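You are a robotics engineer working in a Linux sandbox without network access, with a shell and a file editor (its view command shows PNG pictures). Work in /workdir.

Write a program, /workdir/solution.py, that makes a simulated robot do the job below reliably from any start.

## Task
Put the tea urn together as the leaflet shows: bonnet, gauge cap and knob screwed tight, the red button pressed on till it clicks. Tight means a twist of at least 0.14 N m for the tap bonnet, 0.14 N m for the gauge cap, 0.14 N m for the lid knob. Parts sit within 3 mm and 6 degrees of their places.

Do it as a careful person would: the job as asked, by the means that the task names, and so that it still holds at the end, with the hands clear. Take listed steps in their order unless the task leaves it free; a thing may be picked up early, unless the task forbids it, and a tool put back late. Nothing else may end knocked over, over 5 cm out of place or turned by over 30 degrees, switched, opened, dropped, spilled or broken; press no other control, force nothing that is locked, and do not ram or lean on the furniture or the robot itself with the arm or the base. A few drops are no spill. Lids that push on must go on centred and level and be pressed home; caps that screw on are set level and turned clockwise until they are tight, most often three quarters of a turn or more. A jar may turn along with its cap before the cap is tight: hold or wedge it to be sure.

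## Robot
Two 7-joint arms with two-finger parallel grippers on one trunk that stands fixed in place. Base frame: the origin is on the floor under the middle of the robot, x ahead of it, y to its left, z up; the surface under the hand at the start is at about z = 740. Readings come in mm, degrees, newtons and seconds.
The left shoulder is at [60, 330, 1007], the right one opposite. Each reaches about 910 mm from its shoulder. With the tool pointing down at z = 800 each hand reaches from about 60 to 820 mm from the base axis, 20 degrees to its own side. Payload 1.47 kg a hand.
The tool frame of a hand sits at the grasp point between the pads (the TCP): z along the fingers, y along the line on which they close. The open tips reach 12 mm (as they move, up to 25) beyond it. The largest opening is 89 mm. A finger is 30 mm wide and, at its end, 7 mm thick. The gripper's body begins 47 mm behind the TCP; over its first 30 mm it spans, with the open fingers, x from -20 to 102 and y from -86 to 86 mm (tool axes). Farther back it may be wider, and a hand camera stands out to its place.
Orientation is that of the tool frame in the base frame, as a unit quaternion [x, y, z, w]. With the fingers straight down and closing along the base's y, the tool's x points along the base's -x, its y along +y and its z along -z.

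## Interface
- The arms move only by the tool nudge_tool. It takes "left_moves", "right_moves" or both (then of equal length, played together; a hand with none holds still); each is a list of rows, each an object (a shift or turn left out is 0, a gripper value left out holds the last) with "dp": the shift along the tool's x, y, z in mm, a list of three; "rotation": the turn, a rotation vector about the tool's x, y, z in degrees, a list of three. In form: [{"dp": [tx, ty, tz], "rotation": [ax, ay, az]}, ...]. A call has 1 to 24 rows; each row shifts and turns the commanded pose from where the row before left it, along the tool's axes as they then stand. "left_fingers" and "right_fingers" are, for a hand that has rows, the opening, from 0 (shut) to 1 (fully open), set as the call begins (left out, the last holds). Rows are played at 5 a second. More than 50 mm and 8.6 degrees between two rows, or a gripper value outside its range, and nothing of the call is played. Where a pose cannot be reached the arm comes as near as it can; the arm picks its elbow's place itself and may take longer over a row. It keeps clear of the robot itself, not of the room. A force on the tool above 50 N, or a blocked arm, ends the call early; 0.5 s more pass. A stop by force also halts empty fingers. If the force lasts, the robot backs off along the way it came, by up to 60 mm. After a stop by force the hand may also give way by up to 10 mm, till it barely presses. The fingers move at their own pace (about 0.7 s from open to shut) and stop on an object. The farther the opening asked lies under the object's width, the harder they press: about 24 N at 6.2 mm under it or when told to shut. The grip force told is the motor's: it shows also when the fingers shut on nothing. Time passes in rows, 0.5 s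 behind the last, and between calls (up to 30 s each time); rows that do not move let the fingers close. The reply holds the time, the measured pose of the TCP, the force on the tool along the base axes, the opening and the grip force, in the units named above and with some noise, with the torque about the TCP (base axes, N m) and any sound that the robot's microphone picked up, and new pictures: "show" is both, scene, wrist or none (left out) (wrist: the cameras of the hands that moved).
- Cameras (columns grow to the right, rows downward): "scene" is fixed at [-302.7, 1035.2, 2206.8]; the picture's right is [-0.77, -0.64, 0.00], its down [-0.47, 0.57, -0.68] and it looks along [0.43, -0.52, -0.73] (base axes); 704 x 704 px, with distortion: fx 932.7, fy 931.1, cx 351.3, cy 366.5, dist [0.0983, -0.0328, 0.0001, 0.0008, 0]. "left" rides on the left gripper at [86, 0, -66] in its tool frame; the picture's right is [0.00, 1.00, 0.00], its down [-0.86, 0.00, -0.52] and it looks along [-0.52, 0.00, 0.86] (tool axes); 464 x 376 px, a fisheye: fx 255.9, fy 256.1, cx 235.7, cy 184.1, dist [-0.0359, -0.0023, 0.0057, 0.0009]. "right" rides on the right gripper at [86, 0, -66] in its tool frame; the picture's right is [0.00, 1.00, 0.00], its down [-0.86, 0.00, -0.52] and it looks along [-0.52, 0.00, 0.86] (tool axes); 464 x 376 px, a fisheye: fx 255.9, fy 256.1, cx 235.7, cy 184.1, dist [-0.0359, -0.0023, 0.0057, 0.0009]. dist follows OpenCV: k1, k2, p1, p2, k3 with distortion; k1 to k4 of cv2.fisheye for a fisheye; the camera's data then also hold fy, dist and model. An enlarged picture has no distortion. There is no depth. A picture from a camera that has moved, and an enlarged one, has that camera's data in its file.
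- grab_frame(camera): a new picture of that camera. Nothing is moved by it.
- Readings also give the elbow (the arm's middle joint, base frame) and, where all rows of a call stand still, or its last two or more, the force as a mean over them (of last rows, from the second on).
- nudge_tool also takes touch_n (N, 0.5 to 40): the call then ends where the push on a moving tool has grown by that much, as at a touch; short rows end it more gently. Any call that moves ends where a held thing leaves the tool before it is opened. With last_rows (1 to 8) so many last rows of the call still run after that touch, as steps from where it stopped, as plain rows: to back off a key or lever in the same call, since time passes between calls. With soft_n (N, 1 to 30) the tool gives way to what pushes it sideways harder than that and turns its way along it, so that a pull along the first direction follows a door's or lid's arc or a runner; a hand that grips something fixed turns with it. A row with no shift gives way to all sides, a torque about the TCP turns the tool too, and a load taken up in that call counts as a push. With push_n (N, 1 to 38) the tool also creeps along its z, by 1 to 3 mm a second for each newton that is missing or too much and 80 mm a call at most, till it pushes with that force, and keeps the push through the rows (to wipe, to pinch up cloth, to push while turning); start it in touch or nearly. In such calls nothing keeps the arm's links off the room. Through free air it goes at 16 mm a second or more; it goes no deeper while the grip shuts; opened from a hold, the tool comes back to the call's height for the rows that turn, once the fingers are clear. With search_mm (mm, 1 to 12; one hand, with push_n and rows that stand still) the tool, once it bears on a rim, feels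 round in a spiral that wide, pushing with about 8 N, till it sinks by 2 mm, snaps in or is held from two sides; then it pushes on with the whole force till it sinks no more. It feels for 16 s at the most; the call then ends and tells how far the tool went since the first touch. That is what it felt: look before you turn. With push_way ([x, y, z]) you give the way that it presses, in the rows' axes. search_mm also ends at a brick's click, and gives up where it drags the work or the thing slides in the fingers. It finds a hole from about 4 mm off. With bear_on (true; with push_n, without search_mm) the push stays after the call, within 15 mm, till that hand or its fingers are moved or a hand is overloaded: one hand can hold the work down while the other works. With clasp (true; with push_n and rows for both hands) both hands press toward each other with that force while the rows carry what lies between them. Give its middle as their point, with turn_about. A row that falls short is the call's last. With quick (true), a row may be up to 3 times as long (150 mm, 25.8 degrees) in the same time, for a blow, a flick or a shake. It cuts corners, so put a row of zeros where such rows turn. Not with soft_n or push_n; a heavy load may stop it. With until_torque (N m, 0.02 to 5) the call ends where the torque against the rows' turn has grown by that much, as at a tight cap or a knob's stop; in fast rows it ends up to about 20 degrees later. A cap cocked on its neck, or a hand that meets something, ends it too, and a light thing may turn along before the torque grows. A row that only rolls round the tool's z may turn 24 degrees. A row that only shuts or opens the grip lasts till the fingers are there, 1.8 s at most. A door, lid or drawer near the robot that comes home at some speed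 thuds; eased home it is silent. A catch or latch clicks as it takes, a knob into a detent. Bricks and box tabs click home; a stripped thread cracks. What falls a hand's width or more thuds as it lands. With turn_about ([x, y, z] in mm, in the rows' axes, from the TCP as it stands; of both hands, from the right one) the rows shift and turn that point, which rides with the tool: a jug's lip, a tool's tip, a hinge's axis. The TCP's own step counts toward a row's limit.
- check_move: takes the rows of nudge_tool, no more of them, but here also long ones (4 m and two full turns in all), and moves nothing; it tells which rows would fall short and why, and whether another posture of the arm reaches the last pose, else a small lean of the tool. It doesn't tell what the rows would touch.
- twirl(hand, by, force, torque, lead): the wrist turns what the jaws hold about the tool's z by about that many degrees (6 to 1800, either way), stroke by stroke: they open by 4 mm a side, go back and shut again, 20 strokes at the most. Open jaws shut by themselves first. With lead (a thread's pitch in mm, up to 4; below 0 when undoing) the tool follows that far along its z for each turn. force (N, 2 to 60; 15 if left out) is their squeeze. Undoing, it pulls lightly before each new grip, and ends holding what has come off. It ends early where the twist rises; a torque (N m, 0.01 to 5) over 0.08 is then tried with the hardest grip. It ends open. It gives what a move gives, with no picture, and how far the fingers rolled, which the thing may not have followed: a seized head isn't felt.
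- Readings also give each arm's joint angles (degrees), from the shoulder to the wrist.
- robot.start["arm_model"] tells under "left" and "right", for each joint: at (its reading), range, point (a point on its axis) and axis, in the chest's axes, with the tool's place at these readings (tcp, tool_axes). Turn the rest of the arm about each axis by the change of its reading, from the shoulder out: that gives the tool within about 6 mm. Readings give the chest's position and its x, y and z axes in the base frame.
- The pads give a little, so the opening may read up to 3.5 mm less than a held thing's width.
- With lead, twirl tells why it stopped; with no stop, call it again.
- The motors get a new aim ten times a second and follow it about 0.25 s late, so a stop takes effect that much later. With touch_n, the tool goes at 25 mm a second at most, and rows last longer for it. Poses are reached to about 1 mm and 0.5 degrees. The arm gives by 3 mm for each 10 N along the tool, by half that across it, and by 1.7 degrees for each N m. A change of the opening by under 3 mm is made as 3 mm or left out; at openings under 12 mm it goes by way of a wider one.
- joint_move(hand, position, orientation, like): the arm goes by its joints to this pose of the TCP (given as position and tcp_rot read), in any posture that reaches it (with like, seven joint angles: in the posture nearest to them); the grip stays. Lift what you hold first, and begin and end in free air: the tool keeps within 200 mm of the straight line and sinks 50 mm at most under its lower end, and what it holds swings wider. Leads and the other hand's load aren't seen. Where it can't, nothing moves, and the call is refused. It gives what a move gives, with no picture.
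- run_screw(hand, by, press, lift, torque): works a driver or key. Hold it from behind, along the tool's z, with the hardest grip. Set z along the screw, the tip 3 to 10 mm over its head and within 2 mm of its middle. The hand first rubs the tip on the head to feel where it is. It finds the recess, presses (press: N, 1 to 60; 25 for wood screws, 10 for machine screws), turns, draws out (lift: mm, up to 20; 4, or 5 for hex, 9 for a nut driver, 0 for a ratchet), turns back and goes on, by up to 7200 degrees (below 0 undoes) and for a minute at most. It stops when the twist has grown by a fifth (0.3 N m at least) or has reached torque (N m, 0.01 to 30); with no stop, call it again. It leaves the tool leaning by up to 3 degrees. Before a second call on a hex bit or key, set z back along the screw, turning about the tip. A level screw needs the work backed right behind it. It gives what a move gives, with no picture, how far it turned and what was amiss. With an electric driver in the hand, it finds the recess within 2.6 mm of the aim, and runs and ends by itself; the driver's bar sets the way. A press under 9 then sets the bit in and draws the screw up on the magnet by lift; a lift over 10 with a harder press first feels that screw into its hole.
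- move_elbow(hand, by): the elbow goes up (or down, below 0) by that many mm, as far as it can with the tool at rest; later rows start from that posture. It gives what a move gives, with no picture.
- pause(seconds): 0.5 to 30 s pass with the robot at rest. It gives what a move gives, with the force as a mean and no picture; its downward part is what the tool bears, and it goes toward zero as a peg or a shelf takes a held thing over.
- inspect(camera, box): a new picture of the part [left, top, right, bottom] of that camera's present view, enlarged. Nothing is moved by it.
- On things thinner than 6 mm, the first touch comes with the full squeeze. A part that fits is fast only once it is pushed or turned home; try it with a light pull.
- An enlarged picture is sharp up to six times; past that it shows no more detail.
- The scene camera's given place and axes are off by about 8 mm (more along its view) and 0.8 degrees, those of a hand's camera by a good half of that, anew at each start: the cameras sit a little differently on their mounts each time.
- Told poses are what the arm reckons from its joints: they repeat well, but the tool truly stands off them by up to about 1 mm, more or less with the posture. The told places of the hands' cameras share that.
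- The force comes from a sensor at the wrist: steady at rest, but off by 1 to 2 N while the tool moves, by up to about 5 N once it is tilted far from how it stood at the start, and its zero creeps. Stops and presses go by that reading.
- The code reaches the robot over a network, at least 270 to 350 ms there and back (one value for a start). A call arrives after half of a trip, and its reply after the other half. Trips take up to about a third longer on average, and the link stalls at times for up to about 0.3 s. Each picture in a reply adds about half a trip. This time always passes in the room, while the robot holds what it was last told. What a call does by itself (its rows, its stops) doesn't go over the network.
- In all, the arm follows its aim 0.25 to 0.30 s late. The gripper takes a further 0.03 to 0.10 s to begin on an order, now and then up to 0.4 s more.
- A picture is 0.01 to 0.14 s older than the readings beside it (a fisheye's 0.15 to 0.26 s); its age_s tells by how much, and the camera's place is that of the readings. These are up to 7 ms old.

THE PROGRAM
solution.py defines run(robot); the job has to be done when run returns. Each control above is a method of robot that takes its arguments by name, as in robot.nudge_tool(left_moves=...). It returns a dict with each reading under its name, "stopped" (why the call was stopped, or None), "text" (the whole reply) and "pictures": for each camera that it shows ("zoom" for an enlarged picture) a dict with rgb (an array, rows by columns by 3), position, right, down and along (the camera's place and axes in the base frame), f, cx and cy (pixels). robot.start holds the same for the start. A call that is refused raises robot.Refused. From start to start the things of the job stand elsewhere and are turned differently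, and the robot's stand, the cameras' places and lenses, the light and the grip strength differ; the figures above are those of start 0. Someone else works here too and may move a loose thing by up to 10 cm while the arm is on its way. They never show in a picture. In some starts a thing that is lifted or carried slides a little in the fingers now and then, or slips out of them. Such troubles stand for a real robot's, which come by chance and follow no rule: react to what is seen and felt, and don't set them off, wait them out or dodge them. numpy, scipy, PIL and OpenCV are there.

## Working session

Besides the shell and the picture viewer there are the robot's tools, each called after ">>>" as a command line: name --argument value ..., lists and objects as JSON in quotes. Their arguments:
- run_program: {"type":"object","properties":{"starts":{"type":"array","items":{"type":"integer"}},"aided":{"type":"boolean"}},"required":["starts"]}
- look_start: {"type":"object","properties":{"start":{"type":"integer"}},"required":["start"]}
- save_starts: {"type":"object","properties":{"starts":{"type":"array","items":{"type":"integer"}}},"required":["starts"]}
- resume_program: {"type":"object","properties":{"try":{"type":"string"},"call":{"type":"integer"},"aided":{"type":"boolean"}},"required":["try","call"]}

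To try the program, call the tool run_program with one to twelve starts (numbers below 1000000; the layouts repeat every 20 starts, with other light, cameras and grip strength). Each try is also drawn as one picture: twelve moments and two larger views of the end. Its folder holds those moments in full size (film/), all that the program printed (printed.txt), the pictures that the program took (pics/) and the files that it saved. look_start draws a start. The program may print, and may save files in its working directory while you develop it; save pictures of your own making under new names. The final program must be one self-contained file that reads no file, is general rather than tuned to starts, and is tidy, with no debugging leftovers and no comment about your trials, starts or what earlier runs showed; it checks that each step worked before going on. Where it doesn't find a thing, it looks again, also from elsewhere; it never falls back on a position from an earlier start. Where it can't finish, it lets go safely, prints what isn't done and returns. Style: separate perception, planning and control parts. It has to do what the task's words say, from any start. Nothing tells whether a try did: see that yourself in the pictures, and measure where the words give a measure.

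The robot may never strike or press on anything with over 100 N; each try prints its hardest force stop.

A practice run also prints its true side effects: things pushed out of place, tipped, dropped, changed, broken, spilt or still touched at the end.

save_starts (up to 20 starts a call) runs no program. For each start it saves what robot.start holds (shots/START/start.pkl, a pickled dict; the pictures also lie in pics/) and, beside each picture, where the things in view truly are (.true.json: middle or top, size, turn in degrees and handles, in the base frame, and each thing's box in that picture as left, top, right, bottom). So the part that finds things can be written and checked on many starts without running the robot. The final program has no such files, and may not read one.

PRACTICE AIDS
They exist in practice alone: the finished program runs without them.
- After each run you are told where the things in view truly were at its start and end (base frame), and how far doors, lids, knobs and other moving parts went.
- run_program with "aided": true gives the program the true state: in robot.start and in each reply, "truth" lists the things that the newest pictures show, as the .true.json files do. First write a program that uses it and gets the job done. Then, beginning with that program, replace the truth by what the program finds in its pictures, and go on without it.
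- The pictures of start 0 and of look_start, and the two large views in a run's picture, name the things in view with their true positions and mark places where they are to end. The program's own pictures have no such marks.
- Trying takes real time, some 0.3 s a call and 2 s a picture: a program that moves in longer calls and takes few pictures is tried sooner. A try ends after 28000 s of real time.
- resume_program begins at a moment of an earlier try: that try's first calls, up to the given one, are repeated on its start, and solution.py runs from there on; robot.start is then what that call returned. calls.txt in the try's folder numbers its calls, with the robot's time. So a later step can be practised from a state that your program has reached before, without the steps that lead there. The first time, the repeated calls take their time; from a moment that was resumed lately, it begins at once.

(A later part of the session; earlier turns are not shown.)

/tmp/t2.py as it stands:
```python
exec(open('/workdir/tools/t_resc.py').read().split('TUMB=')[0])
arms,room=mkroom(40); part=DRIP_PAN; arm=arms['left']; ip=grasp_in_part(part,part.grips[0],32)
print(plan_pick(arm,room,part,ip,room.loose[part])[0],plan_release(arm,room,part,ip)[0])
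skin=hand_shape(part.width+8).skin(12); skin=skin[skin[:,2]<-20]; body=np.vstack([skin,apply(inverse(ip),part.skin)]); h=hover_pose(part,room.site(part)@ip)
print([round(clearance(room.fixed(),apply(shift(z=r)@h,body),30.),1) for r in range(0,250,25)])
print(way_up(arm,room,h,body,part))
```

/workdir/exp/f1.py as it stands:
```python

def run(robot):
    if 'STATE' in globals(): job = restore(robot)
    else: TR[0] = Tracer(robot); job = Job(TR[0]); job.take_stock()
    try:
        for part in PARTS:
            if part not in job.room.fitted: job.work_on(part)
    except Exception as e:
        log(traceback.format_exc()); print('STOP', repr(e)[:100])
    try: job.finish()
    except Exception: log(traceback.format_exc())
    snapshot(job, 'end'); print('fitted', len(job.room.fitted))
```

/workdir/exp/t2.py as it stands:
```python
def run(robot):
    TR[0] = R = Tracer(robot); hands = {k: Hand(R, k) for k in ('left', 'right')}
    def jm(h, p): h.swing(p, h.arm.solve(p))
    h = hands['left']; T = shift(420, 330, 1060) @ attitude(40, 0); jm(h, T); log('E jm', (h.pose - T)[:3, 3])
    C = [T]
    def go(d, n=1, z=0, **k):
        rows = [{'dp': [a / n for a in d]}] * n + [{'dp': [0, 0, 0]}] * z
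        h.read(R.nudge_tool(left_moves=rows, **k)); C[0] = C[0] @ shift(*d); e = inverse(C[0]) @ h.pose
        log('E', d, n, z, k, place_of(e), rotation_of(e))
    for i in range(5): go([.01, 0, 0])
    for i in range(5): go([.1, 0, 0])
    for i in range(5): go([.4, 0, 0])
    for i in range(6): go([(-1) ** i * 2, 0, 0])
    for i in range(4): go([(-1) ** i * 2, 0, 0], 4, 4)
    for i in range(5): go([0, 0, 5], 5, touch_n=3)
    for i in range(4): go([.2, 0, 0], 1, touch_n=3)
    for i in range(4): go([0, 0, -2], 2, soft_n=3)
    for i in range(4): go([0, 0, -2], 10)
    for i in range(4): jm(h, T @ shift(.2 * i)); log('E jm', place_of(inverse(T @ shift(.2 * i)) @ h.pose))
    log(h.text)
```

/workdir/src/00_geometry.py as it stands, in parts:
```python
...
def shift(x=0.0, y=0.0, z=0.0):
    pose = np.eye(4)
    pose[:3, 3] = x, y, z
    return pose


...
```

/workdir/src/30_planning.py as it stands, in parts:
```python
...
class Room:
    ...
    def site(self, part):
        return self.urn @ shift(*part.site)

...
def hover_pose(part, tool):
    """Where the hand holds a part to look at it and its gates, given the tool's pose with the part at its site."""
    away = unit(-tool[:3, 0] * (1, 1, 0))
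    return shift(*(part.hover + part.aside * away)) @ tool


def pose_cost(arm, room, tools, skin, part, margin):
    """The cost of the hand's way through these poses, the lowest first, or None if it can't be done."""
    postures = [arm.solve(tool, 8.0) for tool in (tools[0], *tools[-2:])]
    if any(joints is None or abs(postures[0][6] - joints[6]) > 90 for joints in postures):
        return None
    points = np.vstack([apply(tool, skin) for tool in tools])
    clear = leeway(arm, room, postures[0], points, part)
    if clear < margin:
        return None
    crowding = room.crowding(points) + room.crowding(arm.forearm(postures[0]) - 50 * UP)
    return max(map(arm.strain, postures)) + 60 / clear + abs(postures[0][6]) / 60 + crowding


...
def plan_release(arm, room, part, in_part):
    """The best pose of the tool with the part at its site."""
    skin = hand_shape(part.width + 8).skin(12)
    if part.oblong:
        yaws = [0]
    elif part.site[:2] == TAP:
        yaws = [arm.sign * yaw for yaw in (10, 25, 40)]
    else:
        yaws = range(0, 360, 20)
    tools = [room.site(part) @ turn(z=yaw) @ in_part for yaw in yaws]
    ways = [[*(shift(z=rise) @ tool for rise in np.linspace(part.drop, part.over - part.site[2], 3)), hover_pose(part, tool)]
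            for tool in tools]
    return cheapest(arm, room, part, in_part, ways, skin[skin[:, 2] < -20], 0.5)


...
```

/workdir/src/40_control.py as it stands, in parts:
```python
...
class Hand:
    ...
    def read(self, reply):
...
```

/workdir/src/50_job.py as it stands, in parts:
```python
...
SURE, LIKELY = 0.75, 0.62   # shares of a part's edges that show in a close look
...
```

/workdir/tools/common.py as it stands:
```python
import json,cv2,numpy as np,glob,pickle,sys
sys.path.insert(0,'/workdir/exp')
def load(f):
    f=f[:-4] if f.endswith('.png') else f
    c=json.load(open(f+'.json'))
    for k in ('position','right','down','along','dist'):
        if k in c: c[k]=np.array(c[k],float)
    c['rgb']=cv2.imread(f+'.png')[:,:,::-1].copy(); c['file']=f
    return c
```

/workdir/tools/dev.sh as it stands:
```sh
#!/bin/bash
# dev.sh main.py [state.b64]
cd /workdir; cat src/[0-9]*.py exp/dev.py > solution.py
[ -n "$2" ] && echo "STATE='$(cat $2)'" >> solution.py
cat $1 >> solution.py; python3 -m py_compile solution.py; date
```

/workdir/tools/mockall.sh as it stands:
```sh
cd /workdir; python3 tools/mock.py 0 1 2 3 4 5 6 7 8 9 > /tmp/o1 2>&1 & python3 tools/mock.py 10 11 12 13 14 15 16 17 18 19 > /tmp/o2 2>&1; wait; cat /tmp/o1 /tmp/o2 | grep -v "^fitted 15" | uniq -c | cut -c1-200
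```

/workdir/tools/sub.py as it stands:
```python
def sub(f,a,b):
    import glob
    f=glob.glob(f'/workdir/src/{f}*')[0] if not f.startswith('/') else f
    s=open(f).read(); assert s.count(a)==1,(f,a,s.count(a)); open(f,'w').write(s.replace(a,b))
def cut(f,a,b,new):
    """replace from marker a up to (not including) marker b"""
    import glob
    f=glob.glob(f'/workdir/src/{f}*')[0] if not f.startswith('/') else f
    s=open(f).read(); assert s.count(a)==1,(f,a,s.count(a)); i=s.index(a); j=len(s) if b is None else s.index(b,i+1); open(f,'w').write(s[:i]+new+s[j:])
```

```bash
cd /workdir && python3 - <<'E'
exec(open('tools/sub.py').read())
sub('30','''    ways = [[*(shift(z=rise) @ tool for rise in np.linspace(part.drop, part.over - part.site[2], 3)), hover_pose(part, tool)]
            for tool in tools]''','''    ways = [[*(shift(z=rise) @ tool for rise in np.linspace(part.drop, part.over - part.site[2], 3)),
             hover_pose(part, tool), shift(*part.entry) @ hover_pose(part, tool)] for tool in tools]''')
E
python3 /tmp/t2.py | head -1; bash tools/dev.sh exp/f1.py; timeout 200 python3 tools/mock.py 0 & timeout 200 python3 tools/mock.py 13; wait; grep -hE "carrying|^plan" /tmp/mock0/log.txt | cut -c1-150
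```

```text
14.341950838593515 10.772055358165185
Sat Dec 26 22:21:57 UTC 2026
fitted 15
mock 0 done 1071 s, 574 calls, cpu 22
fitted 15
mock 13 done 1055 s, 570 calls, cpu 23
plan drip pan left pitch 32 -> 32 yaw 22 -> 0 risk 12 cost 34 tilt 0 final
   carrying ['61', '80', '242', '295', '295', '194']
plan drip grid left pitch 28 -> 28 yaw -99 -> 0 risk 5 cost 24 tilt 0 final
   carrying ['60', '60', '60', '158', '158', '140']
plan tap plunger left pitch 10 -> 10 yaw -163 -> 25 risk 2 cost 11 tilt 0 final
   carrying ['60', '178', '178', '275', '275', '185']
plan tap spring right pitch 10 -> 10 yaw -138 -> -25 risk 3 cost 12 tilt 0 final
   carrying ['217', '295', '279', '233']
plan tap bonnet right pitch 10 -> 10 yaw -121 -> -10 risk 2 cost 15 tilt 0 final
   carrying ['197', '197', '186']
plan red tap button left pitch 10 -> 10 yaw -113 -> 10 risk 25 cost 33 tilt 0 final
   carrying None
plan gauge tube right pitch 12 -> 12 yaw 126 -> 80 risk 3 cost 12 tilt 0 final
   carrying ['60', '275', '275']
plan gauge cap right pitch 0 -> 0 yaw -113 -> -160 risk 3 cost 6 tilt 0 final
   carrying ['60', '80', '60', '292', '296', '296']
plan pump stem left pitch 0 -> 0 yaw -179 -> 160 risk 2 cost 4 tilt 0 final
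   carrying ['60', '282', '273']
plan leaf basket left pitch 0 -> 0 yaw 163 -> 140 risk 2 cost 7 tilt 0 final
   carrying ['282', '282', '305']
plan white filter disc left pitch 0 -> 0 yaw 167 -> 160 risk 4 cost 9 tilt 0 final
   carrying ['282', '282', '290']
plan water spreader left pitch 0 -> 0 yaw 165 -> 160 risk 2 cost 4 tilt 0 final
   carrying ['282', '282', '290']
plan sealing ring right pitch 0 -> 0 yaw 174 -> -120 risk 2 cost 4 tilt 0 final
   carrying ['153', '60', '60', '266', '301', '301', '310']
plan urn lid right pitch 0 -> 0 yaw -165 -> -140 risk 2 cost 4 tilt 0 final
   carrying ['301', '301', '301']
plan lid knob right pitch 0 -> 0 yaw -159 -> -140 risk 2 cost 7 tilt 0 final
   carrying ['307', '307', '288', '307', '307']
```

```bash
cd /workdir && time timeout 560 bash tools/mockall.sh
```

```text
      1 mock 0 done 1071 s, 574 calls, cpu 21
      1 UNREACHABLE right [ 467.1 -322.7 1130. ] None
      2 UNREACHABLE left [ 628.13   -0.2  1060.6 ] leaf basket
      2 UNREACHABLE left [ 610.  -50. 1044.] white filter disc
      2 UNREACHABLE left [ 610.  -50. 1032.] water spreader
      1 mock 1 done 1060 s, 578 calls, cpu 16
      1 mock 2 done 1013 s, 547 calls, cpu 15
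      1 mock 3 done 1053 s, 575 calls, cpu 16
      1 UNREACHABLE right [ 412.4 -339.3 1130. ] None
      1 mock 4 done 1041 s, 544 calls, cpu 13
      1 mock 5 done 1054 s, 552 calls, cpu 13
      1 mock 6 done 1042 s, 560 calls, cpu 13
      1 mock 7 done 1026 s, 540 calls, cpu 12
      1 mock 8 done 1001 s, 528 calls, cpu 16
      1 mock 9 done 1078 s, 578 calls, cpu 14
      1 mock 10 done 1043 s, 563 calls, cpu 14
      1 mock 11 done 1118 s, 589 calls, cpu 15
      1 mock 12 done 983 s, 529 calls, cpu 13
      1 mock 13 done 1055 s, 570 calls, cpu 23
      1 mock 14 done 1109 s, 622 calls, cpu 23
      1 mock 15 done 1072 s, 608 calls, cpu 23
      1 mock 16 done 1000 s, 539 calls, cpu 13
      1 mock 17 done 1030 s, 558 calls, cpu 14
      1 mock 18 done 1101 s, 571 calls, cpu 13
      1 mock 19 done 1047 s, 563 calls, cpu 14
real	2m47.978s
user	5m17.982s
sys	0m0.460s
```

```bash
cd /workdir && python3 - <<'E'
exec(open('tools/sub.py').read())
sub('30',"for tool in (tools[0], *tools[-2:])]","for tool in tools]")
E
bash tools/dev.sh exp/f1.py; timeout 200 python3 tools/mock.py 1 15 & timeout 200 python3 tools/mock.py 14 11; wait
```

```text
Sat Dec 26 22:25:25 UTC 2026
UNREACHABLE right [ 467.1 -322.7 1130. ] None
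fitted 15
mock 1 done 1100 s, 604 calls, cpu 21
fitted 15
mock 14 done 1109 s, 622 calls, cpu 23
fitted 15
mock 11 done 1118 s, 589 calls, cpu 14
fitted 15
mock 15 done 1072 s, 608 calls, cpu 24
```

>>> run_program --starts '[52,53,54,55,56,57,58,59,60,61,62,63]'

```text
start 52: the program ran to its end; ended at 1904 s after 914 calls; force stops 0; side effects: none; picture: runs/025_start52/film.png
truly, at the start (base frame, mm): drip pan middle [499.0, 388.0, 750.0], turned 40.0 degrees; drip grid middle [272.0, 305.0, 753.0], turned 175.0 degrees; tap plunger middle [241.0, 170.0, 763.0], turned 6.0 degrees; tap spring middle [288.0, -269.0, 746.0], turned -138.0 degrees; gauge tube middle [585.0, -374.0, 822.0], turned -90.0 degrees; pump stem middle [299.0, 455.0, 801.0], turned -70.0 degrees; leaf basket middle [557.0, 153.0, 762.0], turned -109.0 degrees; white filter disc middle [378.0, 298.0, 756.0], turned -85.0 degrees; water spreader middle [337.0, 137.0, 748.0], turned -92.0 degrees; sealing ring middle [341.0, -548.0, 745.0], turned 1.0 degrees; urn lid middle [437.0, -280.0, 759.0], turned -78.0 degrees; tap bonnet middle [245.0, -218.0, 748.0], turned -70.0 degrees; red tap button middle [440.0, -416.0, 747.0], turned -67.0 degrees; gauge cap middle [652.0, -200.0, 754.0], turned 44.0 degrees; lid knob middle [611.0, -498.0, 751.0], turned 164.0 degrees; tea urn middle [410.0, -68.0, 868.0], turned -90.0 degrees
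truly, at the end (base frame, mm): drip pan middle [321.0, -51.0, 756.0], turned -91.0 degrees; drip grid middle [321.0, -52.0, 763.0], turned 89.0 degrees; water spreader middle [460.0, -52.0, 958.0], turned -103.0 degrees; sealing ring middle [459.0, -51.0, 978.0], turned 72.0 degrees; urn lid middle [610.0, -498.0, 759.0], turned -54.0 degrees; tap bonnet middle [320.0, -51.0, 884.0], turned 74.0 degrees; red tap button middle [320.0, -50.0, 906.0], turned 118.0 degrees; gauge cap middle [459.0, -162.0, 1002.0], turned 56.0 degrees; lid knob middle [610.0, -498.0, 781.0], turned -29.0 degrees; empty tier middle [385.0, -710.0, 765.0], turned -90.0 degrees; green chutney pot middle [483.0, -615.0, 753.0], turned -90.0 degrees; red tin lid middle [395.0, 739.0, 746.0], turned -90.0 degrees
drip grid: the drip grid has slid in the fingers
lid knob: the robot refused nudge_tool: row 1 steps farther than a row can; nothing moved
lid knob: the lid knob is not where it was seen
lid knob: the fingers didn't get down beside the lid knob
lid knob: the fingers didn't get down beside the lid knob
lid knob: the fingers didn't get down beside the lid knob
STOP RuntimeError('clock')
fitted 14

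start 53: the program ran to its end; ended at 1151 s after 592 calls; force stops 0; side effects: none; picture: runs/025_start53/film.png
truly, at the start (base frame, mm): drip pan middle [660.0, 401.0, 750.0], turned -40.0 degrees; drip grid middle [371.0, 119.0, 753.0], turned 12.0 degrees; tap plunger middle [470.0, 74.0, 763.0], turned -118.0 degrees; tap spring middle [652.0, -431.0, 746.0], turned 168.0 degrees; gauge tube middle [718.0, -504.0, 822.0], turned -58.0 degrees; pump stem middle [373.0, 236.0, 801.0], turned 165.0 degrees; leaf basket middle [655.0, 206.0, 762.0], turned -86.0 degrees; white filter disc middle [414.0, 343.0, 756.0], turned -180.0 degrees; water spreader middle [515.0, 160.0, 748.0], turned 92.0 degrees; sealing ring middle [396.0, -531.0, 745.0], turned 90.0 degrees; urn lid middle [498.0, -272.0, 759.0], turned -88.0 degrees; tap bonnet middle [749.0, -19.0, 748.0], turned -66.0 degrees; red tap button middle [692.0, -399.0, 747.0], turned 137.0 degrees; gauge cap middle [627.0, -215.0, 754.0], turned 123.0 degrees; lid knob middle [451.0, -405.0, 751.0], turned 52.0 degrees; tea urn middle [510.0, -68.0, 868.0], turned -90.0 degrees
truly, at the end (base frame, mm): drip pan middle [421.0, -49.0, 756.0], turned -90.0 degrees; drip grid middle [421.0, -48.0, 763.0], turned -90.0 degrees; water spreader middle [560.0, -51.0, 958.0], turned 66.0 degrees; urn lid middle [560.0, -49.0, 1002.0], turned -71.0 degrees; gauge cap middle [560.0, -160.0, 1002.0], turned 129.0 degrees; lid knob middle [560.0, -49.0, 1023.0], turned 91.0 degrees; empty tier middle [485.0, -710.0, 765.0], turned -90.0 degrees
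fitted 15

start 54: the program ran to its end; ended at 1361 s after 722 calls; force stops 0; side effects: none; picture: runs/025_start54/film.png
truly, at the start (base frame, mm): drip pan middle [569.0, 410.0, 750.0], turned 174.0 degrees; drip grid middle [373.0, 493.0, 753.0], turned 110.0 degrees; tap plunger middle [343.0, 103.0, 763.0], turned -20.0 degrees; tap spring middle [721.0, 103.0, 746.0], turned 145.0 degrees; gauge tube middle [601.0, -442.0, 822.0], turned -92.0 degrees; pump stem middle [370.0, 201.0, 801.0], turned 162.0 degrees; leaf basket middle [650.0, 249.0, 762.0], turned -70.0 degrees; white filter disc middle [398.0, 322.0, 756.0], turned 103.0 degrees; water spreader middle [488.0, 183.0, 748.0], turned -96.0 degrees; sealing ring middle [430.0, -482.0, 745.0], turned 92.0 degrees; urn lid middle [580.0, -253.0, 759.0], turned -88.0 degrees; tap bonnet middle [339.0, 10.0, 748.0], turned 80.0 degrees; red tap button middle [710.0, -460.0, 747.0], turned 27.0 degrees; gauge cap middle [769.0, -106.0, 754.0], turned 75.0 degrees; lid knob middle [744.0, 25.0, 751.0], turned -85.0 degrees; tea urn middle [510.0, -18.0, 868.0], turned -90.0 degrees
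truly, at the end (base frame, mm): drip pan middle [421.0, 0.0, 756.0], turned -90.0 degrees; drip grid middle [421.0, 0.0, 763.0], turned -91.0 degrees; urn lid middle [559.0, -2.0, 1002.0], turned -92.0 degrees; tap bonnet middle [420.0, 0.0, 884.0], turned 97.0 degrees; red tap button middle [420.0, 0.0, 906.0], turned -103.0 degrees; gauge cap middle [559.0, -111.0, 1002.0], turned -130.0 degrees; lid knob middle [559.0, -2.0, 1023.0], turned 30.0 degrees; empty tier middle [485.0, -660.0, 765.0], turned -90.0 degrees
urn lid: it slipped out of the fingers
fitted 15

start 55: the program ran to its end; ended at 1906 s after 930 calls; force stops 0; side effects: urn gauge on the floor; picture: runs/025_start55/film.png
truly, at the start (base frame, mm): drip pan middle [408.0, 387.0, 750.0], turned -22.0 degrees; drip grid middle [448.0, 510.0, 753.0], turned -144.0 degrees; tap plunger middle [556.0, 176.0, 763.0], turned 54.0 degrees; tap spring middle [789.0, -34.0, 746.0], turned -28.0 degrees; gauge tube middle [610.0, -282.0, 822.0], turned -91.0 degrees; pump stem middle [392.0, 183.0, 801.0], turned -95.0 degrees; leaf basket middle [619.0, 360.0, 762.0], turned 145.0 degrees; white filter disc middle [591.0, 511.0, 756.0], turned -95.0 degrees; water spreader middle [719.0, 99.0, 748.0], turned 2.0 degrees; sealing ring middle [449.0, -424.0, 745.0], turned 100.0 degrees; urn lid middle [464.0, -206.0, 759.0], turned -83.0 degrees; tap bonnet middle [658.0, -137.0, 748.0], turned -88.0 degrees; red tap button middle [715.0, -214.0, 747.0], turned 10.0 degrees; gauge cap middle [692.0, -22.0, 754.0], turned 166.0 degrees; lid knob middle [754.0, -280.0, 751.0], turned 123.0 degrees; empty tier middle [485.0, -610.0, 765.0], turned -90.0 degrees
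truly, at the end (base frame, mm): drip pan middle [421.0, 51.0, 756.0], turned 90.0 degrees; drip grid middle [420.0, 51.0, 763.0], turned -90.0 degrees; gauge tube middle [250.0, -178.0, 6.0], turned 101.0 degrees; pump stem middle [392.0, 183.0, 801.0], turned -95.0 degrees; leaf basket middle [619.0, 360.0, 762.0], turned 145.0 degrees; white filter disc middle [591.0, 511.0, 756.0], turned -95.0 degrees; water spreader middle [719.0, 99.0, 748.0], turned 2.0 degrees; sealing ring middle [449.0, -424.0, 745.0], turned 100.0 degrees; urn lid middle [464.0, -206.0, 759.0], turned -83.0 degrees; tap bonnet middle [420.0, 50.0, 884.0], turned 74.0 degrees; red tap button middle [420.0, 51.0, 906.0], turned -145.0 degrees; gauge cap middle [692.0, -22.0, 754.0], turned 166.0 degrees; lid knob middle [754.0, -280.0, 751.0], turned 123.0 degrees; empty tier middle [485.0, -610.0, 765.0], turned -90.0 degrees
gauge tube: the gauge tube meets something 128 mm above the table
gauge tube: the gauge tube meets something 34 mm above the table
gauge tube: the gauge tube is not where it was seen
gauge tube: the fingers didn't get down beside the gauge tube
gauge tube: the fingers didn't get down beside the gauge tube
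gauge tube: the fingers didn't get down beside the gauge tube
gauge tube: the fingers didn't get down beside the gauge tube
STOP RuntimeError('clock')
fitted 6

start 56: the program ran to its end; ended at 992 s after 532 calls; force stops 0; side effects: none; picture: runs/025_start56/film.png
truly, at the start (base frame, mm): drip pan middle [509.0, 355.0, 750.0], turned -58.0 degrees; drip grid middle [404.0, 505.0, 753.0], turned -1.0 degrees; tap plunger middle [230.0, 47.0, 763.0], turned 156.0 degrees; tap spring middle [620.0, -57.0, 746.0], turned 89.0 degrees; gauge tube middle [586.0, -441.0, 822.0], turned -92.0 degrees; pump stem middle [492.0, 461.0, 801.0], turned -50.0 degrees; leaf basket middle [479.0, 213.0, 762.0], turned -115.0 degrees; white filter disc middle [361.0, 378.0, 756.0], turned -60.0 degrees; water spreader middle [318.0, 217.0, 748.0], turned 160.0 degrees; sealing ring middle [425.0, -424.0, 745.0], turned -88.0 degrees; urn lid middle [450.0, -229.0, 759.0], turned -83.0 degrees; tap bonnet middle [305.0, -276.0, 748.0], turned -96.0 degrees; red tap button middle [253.0, -248.0, 747.0], turned 140.0 degrees; gauge cap middle [698.0, -244.0, 754.0], turned -52.0 degrees; lid knob middle [639.0, -176.0, 751.0], turned -76.0 degrees; tea urn middle [410.0, -18.0, 868.0], turned -90.0 degrees
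truly, at the end (base frame, mm): drip pan middle [321.0, -1.0, 756.0], turned 90.0 degrees; drip grid middle [321.0, 0.0, 763.0], turned 90.0 degrees; water spreader middle [462.0, 0.0, 958.0], turned 151.0 degrees; urn lid middle [461.0, 0.0, 1002.0], turned -64.0 degrees; gauge cap middle [460.0, -110.0, 1002.0], turned -40.0 degrees; lid knob middle [461.0, 0.0, 1023.0], turned -50.0 degrees; empty tier middle [385.0, -660.0, 765.0], turned -90.0 degrees; green chutney pot middle [483.0, -565.0, 753.0], turned -90.0 degrees; red pickle pot middle [557.0, -565.0, 753.0], turned -90.0 degrees
fitted 15

start 57: the program ran to its end; ended at 1052 s after 569 calls; force stops 0; side effects: none; picture: runs/025_start57/film.png
truly, at the start (base frame, mm): drip pan middle [559.0, 476.0, 750.0], turned 131.0 degrees; drip grid middle [379.0, 452.0, 753.0], turned 129.0 degrees; tap plunger middle [271.0, -210.0, 763.0], turned 33.0 degrees; tap spring middle [632.0, 12.0, 746.0], turned -29.0 degrees; gauge tube middle [625.0, -402.0, 822.0], turned -61.0 degrees; pump stem middle [571.0, 347.0, 801.0], turned -116.0 degrees; leaf basket middle [560.0, 199.0, 762.0], turned -126.0 degrees; white filter disc middle [356.0, 319.0, 756.0], turned -134.0 degrees; water spreader middle [394.0, 173.0, 748.0], turned -95.0 degrees; sealing ring middle [374.0, -437.0, 745.0], turned 88.0 degrees; urn lid middle [413.0, -248.0, 759.0], turned -85.0 degrees; tap bonnet middle [229.0, 143.0, 748.0], turned 104.0 degrees; red tap button middle [488.0, -446.0, 747.0], turned -94.0 degrees; gauge cap middle [661.0, -73.0, 754.0], turned 56.0 degrees; lid knob middle [634.0, -267.0, 751.0], turned -37.0 degrees; tea urn middle [410.0, -18.0, 868.0], turned -90.0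 degrees
truly, at the end (base frame, mm): drip pan middle [321.0, 0.0, 756.0], turned -90.0 degrees; drip grid middle [321.0, 1.0, 763.0], turned -90.0 degrees; water spreader middle [460.0, -1.0, 958.0], turned -104.0 degrees; urn lid middle [460.0, 2.0, 1002.0], turned -76.0 degrees; tap bonnet middle [320.0, 0.0, 884.0], turned -21.0 degrees; red tap button middle [320.0, 1.0, 906.0], turned 76.0 degrees; gauge cap middle [460.0, -110.0, 1002.0], turned 53.0 degrees; lid knob middle [460.0, 2.0, 1023.0], turned -3.0 degrees; empty tier middle [385.0, -660.0, 765.0], turned -90.0 degrees; green chutney pot middle [483.0, -565.0, 753.0], turned -90.0 degrees; red pickle pot middle [557.0, -565.0, 753.0], turned -90.0 degrees
fitted 15

start 58: the program ran to its end; ended at 1058 s after 571 calls; force stops 0; side effects: none; picture: runs/025_start58/film.png
truly, at the start (base frame, mm): drip pan middle [584.0, 567.0, 750.0], turned -9.0 degrees; drip grid middle [271.0, 249.0, 753.0], turned 62.0 degrees; tap plunger middle [219.0, 146.0, 763.0], turned -21.0 degrees; tap spring middle [532.0, -180.0, 746.0], turned 147.0 degrees; gauge tube middle [564.0, -317.0, 822.0], turned -59.0 degrees; pump stem middle [457.0, 409.0, 801.0], turned -4.0 degrees; leaf basket middle [544.0, 289.0, 762.0], turned -77.0 degrees; white filter disc middle [282.0, 441.0, 756.0], turned -66.0 degrees; water spreader middle [385.0, 288.0, 748.0], turned -88.0 degrees; sealing ring middle [340.0, -347.0, 745.0], turned -114.0 degrees; urn lid middle [383.0, -128.0, 759.0], turned -90.0 degrees; tap bonnet middle [225.0, -5.0, 748.0], turned -64.0 degrees; red tap button middle [503.0, -238.0, 747.0], turned -155.0 degrees; gauge cap middle [614.0, 45.0, 754.0],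 turned -166.0 degrees; lid knob middle [246.0, -86.0, 751.0], turned -72.0 degrees; tea urn middle [410.0, 82.0, 868.0], turned -90.0 degrees
truly, at the end (base frame, mm): drip pan middle [321.0, 100.0, 756.0], turned -90.0 degrees; drip grid middle [321.0, 100.0, 763.0], turned -90.0 degrees; water spreader middle [461.0, 100.0, 958.0], turned -94.0 degrees; urn lid middle [459.0, 101.0, 1002.0], turned -77.0 degrees; tap bonnet middle [320.0, 100.0, 884.0], turned 38.0 degrees; red tap button middle [320.0, 101.0, 906.0], turned -8.0 degrees; gauge cap middle [460.0, -10.0, 1002.0], turned -164.0 degrees; lid knob middle [459.0, 101.0, 1023.0], turned -83.0 degrees; empty tier middle [385.0, -560.0, 765.0], turned -90.0 degrees; green chutney pot middle [483.0, -465.0, 753.0], turned -90.0 degrees; chapati tier middle [390.0, -725.0, 765.0], turned -90.0 degrees; curry tier middle [540.0, -585.0, 765.0], turned -90.0 degrees; red pickle pot middle [557.0, -465.0, 753.0], turned -90.0 degrees
fitted 15

start 59: the program ran to its end; ended at 1095 s after 560 calls; force stops 0; side effects: none; picture: runs/025_start59/film.png
truly, at the start (base frame, mm): drip pan middle [555.0, 506.0, 750.0], turned 83.0 degrees; drip grid middle [420.0, 503.0, 753.0], turned 114.0 degrees; tap plunger middle [238.0, -16.0, 763.0], turned 169.0 degrees; tap spring middle [583.0, 106.0, 746.0], turned -1.0 degrees; gauge tube middle [543.0, -387.0, 822.0], turned -119.0 degrees; pump stem middle [536.0, 385.0, 801.0], turned -97.0 degrees; leaf basket middle [548.0, 224.0, 762.0], turned 115.0 degrees; white filter disc middle [315.0, 341.0, 756.0], turned 164.0 degrees; water spreader middle [331.0, 202.0, 748.0], turned -96.0 degrees; sealing ring middle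 [281.0, -446.0, 745.0], turned 110.0 degrees; urn lid middle [461.0, -230.0, 759.0], turned -86.0 degrees; tap bonnet middle [238.0, 39.0, 748.0], turned 39.0 degrees; red tap button middle [665.0, -353.0, 747.0], turned -83.0 degrees; gauge cap middle [584.0, -216.0, 754.0], turned -61.0 degrees; lid knob middle [643.0, -24.0, 751.0], turned -84.0 degrees; tea urn middle [410.0, -18.0, 868.0], turned -90.0 degrees
truly, at the end (base frame, mm): drip pan middle [321.0, 1.0, 756.0], turned 90.0 degrees; drip grid middle [321.0, 2.0, 763.0], turned -90.0 degrees; gauge tube middle [461.0, -110.0, 933.0], turned -98.0 degrees; water spreader middle [460.0, -1.0, 958.0], turned -106.0 degrees; urn lid middle [460.0, 0.0, 1002.0], turned -64.0 degrees; tap bonnet middle [320.0, 0.0, 884.0], turned -119.0 degrees; red tap button middle [320.0, 1.0, 906.0], turned 88.0 degrees; gauge cap middle [460.0, -110.0, 1002.0], turned -49.0 degrees; lid knob middle [460.0, 0.0, 1023.0], turned -12.0 degrees; empty tier middle [385.0, -660.0, 765.0], turned -90.0 degrees; green chutney pot middle [483.0, -565.0, 753.0], turned -90.0 degrees; red pickle pot middle [557.0, -565.0, 753.0], turned -90.0 degrees
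fitted 15

start 60: the program ran to its end; ended at 1043 s after 555 calls; force stops 0; side effects: none; picture: runs/025_start60/film.png
truly, at the start (base frame, mm): drip pan middle [683.0, 403.0, 750.0], turned 112.0 degrees; drip grid middle [343.0, 351.0, 753.0], turned -9.0 degrees; tap plunger middle [479.0, 464.0, 763.0], turned -73.0 degrees; tap spring middle [573.0, -245.0, 746.0], turned 177.0 degrees; gauge tube middle [694.0, -327.0, 822.0], turned -84.0 degrees; pump stem middle [431.0, 355.0, 801.0], turned -149.0 degrees; leaf basket middle [645.0, 268.0, 762.0], turned 28.0 degrees; white filter disc middle [344.0, 230.0, 756.0], turned 2.0 degrees; water spreader middle [485.0, 243.0, 748.0], turned -90.0 degrees; sealing ring middle [425.0, -421.0, 745.0], turned -96.0 degrees; urn lid middle [413.0, -193.0, 759.0], turned -15.0 degrees; tap bonnet middle [302.0, -5.0, 748.0], turned 59.0 degrees; red tap button middle [712.0, 115.0, 747.0], turned 52.0 degrees; gauge cap middle [747.0, -434.0, 754.0], turned -143.0 degrees; lid knob middle [603.0, -192.0, 751.0], turned -129.0 degrees; tea urn middle [510.0, 32.0, 868.0], turned -90.0 degrees
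truly, at the end (base frame, mm): drip pan middle [421.0, 51.0, 756.0], turned 90.0 degrees; drip grid middle [421.0, 52.0, 763.0], turned 90.0 degrees; gauge tube middle [560.0, -59.0, 933.0], turned -144.0 degrees; water spreader middle [560.0, 51.0, 958.0], turned -95.0 degrees; urn lid middle [559.0, 51.0, 1002.0], turned 8.0 degrees; tap bonnet middle [420.0, 50.0, 884.0], turned 170.0 degrees; red tap button middle [420.0, 50.0, 906.0], turned 166.0 degrees; gauge cap middle [560.0, -60.0, 1002.0], turned -99.0 degrees; lid knob middle [559.0, 51.0, 1023.0], turned -100.0 degrees; empty tier middle [485.0, -610.0, 765.0], turned -90.0 degrees
fitted 15

start 61: the program ran to its end; ended at 1178 s after 613 calls; force stops 0; side effects: none; picture: runs/025_start61/film.png
truly, at the start (base frame, mm): drip pan middle [708.0, 409.0, 750.0], turned -175.0 degrees; drip grid middle [528.0, 411.0, 753.0], turned 29.0 degrees; tap plunger middle [419.0, 355.0, 763.0], turned -136.0 degrees; tap spring middle [695.0, -381.0, 746.0], turned 123.0 degrees; gauge tube middle [821.0, -487.0, 822.0], turned -72.0 degrees; pump stem middle [696.0, 209.0, 801.0], turned 16.0 degrees; leaf basket middle [578.0, 107.0, 762.0], turned 89.0 degrees; white filter disc middle [579.0, 292.0, 756.0], turned 165.0 degrees; water spreader middle [418.0, 168.0, 748.0], turned 88.0 degrees; sealing ring middle [461.0, -520.0, 745.0], turned 73.0 degrees; urn lid middle [504.0, -319.0, 759.0], turned -178.0 degrees; tap bonnet middle [629.0, -296.0, 748.0], turned 48.0 degrees; red tap button middle [362.0, -262.0, 747.0], turned 75.0 degrees; gauge cap middle [650.0, -536.0, 754.0], turned 151.0 degrees; lid knob middle [386.0, -201.0, 751.0], turned 89.0 degrees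; tea urn middle [560.0, -68.0, 868.0], turned -90.0 degrees
truly, at the end (base frame, mm): drip pan middle [471.0, -51.0, 756.0], turned -90.0 degrees; drip grid middle [471.0, -50.0, 763.0], turned -90.0 degrees; white filter disc middle [611.0, -49.0, 925.0], turned -105.0 degrees; water spreader middle [610.0, -49.0, 958.0], turned 48.0 degrees; urn lid middle [610.0, -49.0, 1002.0], turned -164.0 degrees; tap bonnet middle [470.0, -50.0, 884.0], turned -142.0 degrees; red tap button middle [470.0, -50.0, 906.0], turned -159.0 degrees; lid knob middle [610.0, -49.0, 1023.0], turned 93.0 degrees
fitted 15

start 62: the program ran to its end; ended at 1686 s after 877 calls; force stops 0; side effects: none; picture: runs/025_start62/film.png
truly, at the start (base frame, mm): drip pan middle [607.0, 538.0, 750.0], turned 130.0 degrees; drip grid middle [403.0, 474.0, 753.0], turned -46.0 degrees; tap plunger middle [397.0, 183.0, 763.0], turned -159.0 degrees; tap spring middle [641.0, -375.0, 746.0], turned -115.0 degrees; gauge tube middle [598.0, -318.0, 822.0], turned -91.0 degrees; pump stem middle [680.0, 417.0, 801.0], turned -99.0 degrees; leaf basket middle [641.0, 238.0, 762.0], turned -178.0 degrees; white filter disc middle [560.0, 405.0, 756.0], turned -48.0 degrees; water spreader middle [502.0, 247.0, 748.0], turned -78.0 degrees; sealing ring middle [431.0, -402.0, 745.0], turned -30.0 degrees; urn lid middle [514.0, -181.0, 759.0], turned -83.0 degrees; tap bonnet middle [382.0, -213.0, 748.0], turned -21.0 degrees; red tap button middle [322.0, -167.0, 747.0], turned 167.0 degrees; gauge cap middle [708.0, -461.0, 754.0], turned -164.0 degrees; lid knob middle [643.0, -116.0, 751.0], turned -158.0 degrees; tea urn middle [510.0, 32.0, 868.0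], turned -90.0 degrees
truly, at the end (base frame, mm): drip pan middle [421.0, 49.0, 756.0], turned 90.0 degrees; drip grid middle [421.0, 49.0, 763.0], turned 90.0 degrees; water spreader middle [561.0, 49.0, 958.0], turned -83.0 degrees; urn lid middle [559.0, 51.0, 1002.0], turned -61.0 degrees; tap bonnet middle [420.0, 49.0, 884.0], turned 134.0 degrees; red tap button middle [420.0, 50.0, 906.0], turned -53.0 degrees; gauge cap middle [560.0, -60.0, 1002.0], turned -160.0 degrees; lid knob middle [559.0, 51.0, 1023.0], turned -131.0 degrees; empty tier middle [485.0, -610.0, 765.0], turned -90.0 degrees
tap spring: the tap spring is not where it was seen
gauge tube: it slipped out of the fingers
gauge tube: no hand can take the gauge tube where it is
gauge tube: the gauge tube meets something 126 mm above the table
fitted 15

start 63: the program ran to its end; ended at 1124 s after 592 calls; force stops 0; side effects: none; picture: runs/025_start63/film.png
truly, at the start (base frame, mm): drip pan middle [376.0, 411.0, 750.0], turned 70.0 degrees; drip grid middle [365.0, 41.0, 753.0], turned -93.0 degrees; tap plunger middle [467.0, 24.0, 763.0], turned 117.0 degrees; tap spring middle [749.0, -279.0, 746.0], turned 109.0 degrees; gauge tube middle [675.0, -486.0, 822.0], turned -102.0 degrees; pump stem middle [703.0, -201.0, 801.0], turned -23.0 degrees; leaf basket middle [613.0, 71.0, 762.0], turned -94.0 degrees; white filter disc middle [415.0, 253.0, 756.0], turned 86.0 degrees; water spreader middle [566.0, 247.0, 748.0], turned 71.0 degrees; sealing ring middle [449.0, -558.0, 745.0], turned -92.0 degrees; urn lid middle [475.0, -340.0, 759.0], turned -86.0 degrees; tap bonnet middle [351.0, -345.0, 748.0], turned 128.0 degrees; red tap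 button middle [630.0, -415.0, 747.0], turned 96.0 degrees; gauge cap middle [674.0, -333.0, 754.0], turned 124.0 degrees; lid knob middle [734.0, -609.0, 751.0], turned -111.0 degrees; tea urn middle [510.0, -118.0, 868.0], turned -90.0 degrees
truly, at the end (base frame, mm): drip pan middle [421.0, -100.0, 756.0], turned -90.0 degrees; drip grid middle [421.0, -99.0, 763.0], turned -90.0 degrees; gauge tube middle [560.0, -211.0, 933.0], turned -85.0 degrees; water spreader middle [560.0, -100.0, 958.0], turned 41.0 degrees; urn lid middle [561.0, -100.0, 1002.0], turned -76.0 degrees; tap bonnet middle [420.0, -100.0, 884.0], turned -54.0 degrees; red tap button middle [420.0, -100.0, 906.0], turned -94.0 degrees; gauge cap middle [560.0, -210.0, 1002.0], turned 149.0 degrees; lid knob middle [561.0, -100.0, 1023.0], turned 155.0 degrees; red tin lid middle [495.0, 689.0, 746.0], turned -90.0 degrees
fitted 15
```

```bash
cd /workdir; n=$(grep -n "REFUSED" runs/025_start52/log.txt | head -1 | cut -d: -f1); sed -n "$((n-45)),$((n+30))p" runs/025_start52/log.txt | cut -c1-230 | tr -s ' '
```

```text
#504 968s joint r 0 p [ 479.9 -67.2 1075.9] yaw -143.0 f [0.2 0.4 0.2] m [-0.09 0.02 -0.01] gap 36.0 27.7 
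#505 970s joint r 0 p [ 459.7 -50.9 1070.6] yaw -140.1 f [0.1 0.4 0.2] m [-0.07 0. -0.01] gap 36.0 28.0 
#506 972s nudge r 1 p [ 459.8 -51.1 1070.4] yaw -140.1 f [0.3 0.3 0.1] m [-0.06 0.04 0. ] gap 36.0 27.9 
 carried [-9.45 0.09 9.7 -0.08 -0.4 -0.01 0.43]
#507 973s nudge r 1 p [ 459.8 -51.1 1070.4] yaw -140.1 f [0.2 0.4 0. ] m [-0.08 0.03 -0.01] gap 36.0 27.4 
#508 inspect right 
 fit 92 at [ 459.23 -51.93 1041.11] d [0.88 0.25 0.01] [ 0.05 0.15 -0. ] sup 0.65
 fit 93 at [ 459.97 -51.32 1042.4 ] d [-0.07 0.26 1.3 ] [0. 0.35 0. ] sup 0.77
 fit 94 at [ 459.98 -51.32 1042.41] d [-0.01 0.01 0.01] [-0. 0.03 -0. ] sup 0.77
 inhand lid knob 0.65 0.77 [-0.09 0.27 1.31] [-0. 0.38 0. ]
 askew [-0.17 0.2 -0. ] slid 1.3
 fit 95 at [459.31 -51.48 982.7 ] d [ 0.07 -0.58 0. ] [0. 0. 0.] sup 0.80
 held [ 459.74 -51.17 1053.41] tilt 0.5
#509 975s nudge r 1 p [ 460.1 -50.8 1061. ] yaw -139.7 f [ 0.2 0.5 -0.1] m [-0.09 0.03 -0.01] gap 36.0 27.3 
#510 978s nudge r 14 {'touch_n': 3.5} p [ 459.6 -50.9 1045.3] yaw -139.7 f [0.3 0.5 0.8] m [-0.08 0.01 -0.01] gap 36.0 27.8 STOP in row 13 (right hand): touch; 's line, as far along as the tool got
#511 980s nudge r 5 {'touch_n': 3.5} p [ 459.6 -50.9 1045.3] yaw -139.7 f [0.3 0.6 0.6] m [-0.06 -0.02 -0.01] gap 36.0 28.1 STOP in row 4 (right hand): touch; 's line, as far along as the tool got
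 gate 281.5 (0, 0) True [459.42 -51.04 277.31] [0.3 0.6 0.6]
 window 155 -165
#512 983s nudge r 11 {'until_torque': 0.13, 'quick': True} p [ 458.9 -50.9 1044.8] yaw 55.0 f [-0.3 -0.5 4. ] m [-0.06 0.06 0.02] gap 36.0 27.7 
 stroke False -165.0 165.0 z -0.5 tw -0.010 0.020 [-0.3 -0.5 4. ]
#513 984s nudge r 1 {'right_fingers': 0.51} p [ 458.8 -50.8 1043.8] yaw 55.3 f [0.2 0.3 0.3] m [-0.08 0.03 0. ] gap 44.7 0.1 
#514 988s nudge r 15 {'quick': True} p [ 459.2 -50.7 1044.6] yaw 15.4 f [-0.2 0.4 0.1] m [-0.08 -0.03 -0.01] gap 44.7 0.0 
#515 990s nudge r 1 {'right_fingers': 0.0} p [ 459.4 -51. 1044.7] yaw 15.2 f [0.4 0.6 0.5] m [-0.11 0.04 -0.01] gap 35.7 27.8 
 regrip 35.7 sunk 0.50 [0.4 0.6 0.5]
#516 994s nudge r 19 {'until_torque': 0.13, 'quick': True} p [ 459.1 -51.8 1043.8] yaw 55.2 f [-0.8 -1.6 5.7] m [-0.14 0.11 0.02] gap 35.7 27.9 
 stroke False -165.0 485.0 z -0.9 tw -0.010 0.020 [-0.8 -1.6 5.7]
#517 995s nudge r 1 {'right_fingers': 0.51} p [ 458.4 -51.1 1042.8] yaw 55.2 f [0.2 0.4 0.2] m [-0.08 0.03 -0.01] gap 44.4 0.0 
#518 999s nudge r 15 {'quick': True} p [ 459.3 -50.9 1043.2] yaw 15.4 f [0.2 0.7 0.6] m [-0.12 0.02 -0.02] gap 44.4 0.0 
#519 1000s nudge r 1 {'right_fingers': 0.0} p [ 459.3 -51. 1043.2] yaw 15.2 f [0.1 0.7 0.4] m [-0.12 0.03 -0.02] gap 35.1 27.6 
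 regrip 35.1 sunk 1.40 [0.1 0.7 0.4]
#520 1005s nudge r 19 {'until_torque': 0.13, 'quick': True} p [ 459.5 -50.8 1042.1] yaw 55.4 f [-0.6 -0.2 4.9] m [-0.14 0.17 0.01] gap 35.1 27.3 
 stroke False -165.0 805.0 z -1.1 tw -0.020 0.010 [-0.6 -0.2 4.9]
#521 1006s nudge r 1 {'right_fingers': 0.51} p [ 459.1 -51.1 1040.9] yaw 54.9 f [0.1 0.5 0.3] m [-0.1 0.02 -0.02] gap 45.3 0.0 
#522 1010s nudge r 15 {'quick': True} p [ 459.5 -50.8 1040.8] yaw 15.6 f [0.5 0.4 0. ] m [-0.08 0.06 -0.02] gap 45.3 0.0 
#523 1012s nudge r 1 {'right_fingers': 0.0} p [ 458.9 -51. 1040.9] yaw 15.3 f [0.1 0.7 0.4] m [-0.14 -0.01 -0.01] gap 36.0 28.2 
 regrip 36.0 sunk 2.50 [0.1 0.7 0.4]
#524 1017s nudge r 24 {'until_torque': 0.13, 'quick': True} p [ 459. -51.1 1040.1] yaw 55.5 f [0.9 0.7 7.1] m [-0.09 0.03 0.02] gap 36.0 27.8 
 stroke False -165.0 1125.0 z -0.8 tw -0.010 0.020 [0.9 0.7 7.1]
#525 1019s nudge r 1 {'right_fingers': 0.51} p [ 458.6 -51.5 1039.8] yaw 55.1 f [0. 0.4 0. ] m [-0.07 -0.01 -0.01] gap 45.3 0.0 
#526 1020s pause r 0 {'seconds': 0.5} p [ 458.6 -51.5 1039.9] yaw 55.1 f [0.1 0.4 0.5] m [-0.06 0.02 -0.01] gap 45.3 0.0 
#527 1024s nudge r 15 {'quick': True} p [ 459.4 -50.3 1042. ] yaw 15.6 f [0. 0.4 0.1] m [-0.09 0. -0.01] gap 45.3 0.1 
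#528 1026s nudge r 1 {'right_fingers': 0.0} p [ 459.4 -50.3 1042.2] yaw 15.5 f [0.2 0.7 0.6] m [-0.14 -0.01 -0.02] gap 35.7 27.5 
 regrip 35.7 sunk 3.30 [0.2 0.7 0.6]
#529 1032s nudge r 24 {'until_torque': 0.13, 'quick': False} p [ 459. -50.3 1041.6] yaw -172.9 f [-1.3 -0.3 6.6] m [-0.12 0.11 0. ] gap 35.7 28.1 
#530 1033s pause r 0 {'seconds': 0.5} p [ 459.1 -50.3 1041.6] yaw -172.9 f [-1.2 -0.4 6.5] m [-0.09 0.12 0. ] gap 35.7 27.7 
#531 nudge_tool REFUSED row 1 steps farther than a row can; nothing moved
#532 1036s nudge r 5 {'touch_n': 4.0} p [ 459.1 -50.3 1042. ] yaw -173.0 f [ 0.2 -0.1 0.5] m [-0.01 0.01 -0.02] gap 35.7 27.7 
#533 1038s pause r 0 {'seconds': 0.5} p [ 459.1 -50.4 1042.4] yaw -173.0 f [0.2 0.3 0.2] m [-0.06 0.02 -0.02] gap 35.7 28.2 
 pull False 274.4073910471677 [0.2 0.3 0.2]
#534 1039s nudge r 1 {'touch_n': 4.0} p [ 459.1 -50.4 1041.8] yaw -173.0 f [0.2 0.3 0.5] m [-0.05 0.02 -0.02] gap 35.7 27.9 
#535 1041s nudge r 2 p [ 459. -50.4 1059.9] yaw -173.0 f [ 0.1 0.2 -1.3] m [-0.06 0.01 -0.01] gap 35.7 27.7 
TROUBLE lid knob the robot refused nudge_tool: row 1 steps farther than a row can; nothing moved
 carrying ['307', '288', '72', '79', '60']
#536 1042s nudge r 1 p [ 458.9 -50.7 1070.6] yaw -173.0 f [ 0.4 0.3 -1.5] m [-0.08 0.04 -0.01] gap 35.7 28.4 
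#537 1044s joint r 0 p [ 479.2 -66.3 1073.9] yaw -174.2 f [ 0.5 0.1 -1.2] m [-0.06 0.05 -0.01] gap 35.7 27.8 
#538 1045s joint r 0 p [ 552. -142. 1060.1] yaw -178.7 f [6.7 2.6 3.1] m [-0.06 0.07 -0.04] gap 34.8 27.8 
#539 1047s joint r 0 p [ 615.8 -289.4 842.2] yaw 174.6 f [3.2 1.5 2.1] m [-0.24 -0.15 0.19] gap 35.7 27.8 
#540 1049s joint r 0 p [ 619. -316.8 847.3] yaw 172.9 f [ 0.2 0.4 -1.5] m [-0.08 -0.02 -0.01] gap 35.7 27.9 
#541 1050s joint r 0 p [ 610.4 -497.8 828.9] yaw 165.2 f [-0.2 0.8 0. ] m [-0.08 -0.08 0.01] gap 35.7 27.7 
#542 1052s nudge r 1 p [ 611.2 -499.1 817.4] yaw 165.2 f [ 0.3 0.5 -1.7] m [-0.11 0.02 -0.02] gap 35.1 28.4 
 carried [ 0.43 0.25 -0.5 -0.49 0.22 0.27 -0.35]
#543 1055s nudge r 22 {'touch_n': 4.0} p [ 610.6 -498.6 796.1] yaw 165.2 f [0.9 0.1 1. ] m [-0.1 -0.03 -0.01] gap 34.8 27.8 STOP in row 8 (right hand): touch; 's line, as far along as the tool got
#544 1056s nudge r 18 {'touch_n': 4.0} p [ 610.5 -498.6 796.1] yaw 165.2 f [0.1 0.5 0.6] m [-0.1 -0.04 -0.01] gap 34.8 27.9 STOP in row 4 (right hand): touch; 's line, as far along as the tool got
 set down [ 610.28 -498.56 768.11] stopped in row 4 (right hand): the force on the tool changed by as much as was asked; the commanded pose now lies on the row's line, as far along as the tool got [0.1 0.5 0.6]
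#545 1058s nudge r 1 {'right_fingers': 0.44} p [ 610.5 -498.6 796.1] yaw 165.2 f [0.3 0.2 0.1] m [-0.05 0.03 -0.01] gap 39.3 0.0 
#546 1059s nudge r 1 {'right_fingers': 0.63} p [ 610.5 -498.6 796.1] yaw 165.2 f [0.1 0.3 0.3] m [-0.07 0. -0.01] gap 56.1 0.0 
#547 1061s nudge r 2 p [ 610.8 -498.6 817.3] yaw 165.2 f [ 0.2 0.1 -0.1] m [-0.04 0.03 -0.01] gap 56.1 0.1 
plan lid knob right pitch 0 -> 0 yaw 165 -> -140 risk 2 cost 4 tilt 0 final
#548 1064s nudge r 6 p [ 610.7 -498.7 1068.1] yaw 165.2 f [ 0.5 0.7 -0.8] m [-0.13 0.06 -0.01] gap 56.1 0.0 
#549 1065s joint r 0 p [ 610.8 -498.6 1068.6] yaw 165.2 f [0.2 0.3 0.1] m [-0.07 0.03 -0.02] gap 56.1 0.1 
#550 1067s nudge r 6 p [ 609.9 -499.1 819.4] yaw 165.2 f [0.4 0.6 0. ] m [-0.1 0.05 -0.01] gap 56.1 0.1 
#551 grab_frame right 
 fit 96 at [ 603.87 -499.83 740. ] d [5.86 2.88 0. ] [0. 0. 0.] sup 0.23
TROUBLE lid knob the lid knob is not where it was seen
#552 1070s nudge r 6 p [ 610.7 -498.8 1067.9] yaw 165.2 f [ 0.5 0.3 -0.6] m [-0.07 0.05 -0.01] gap 56.1 0.0 
#553 1074s joint r 0 p [ 325.2 -205. 1070.8] yaw 0.1 f [0.4 0.7 0.4] m [-0.11 0.05 -0.01] gap 56.1 0.1 
```

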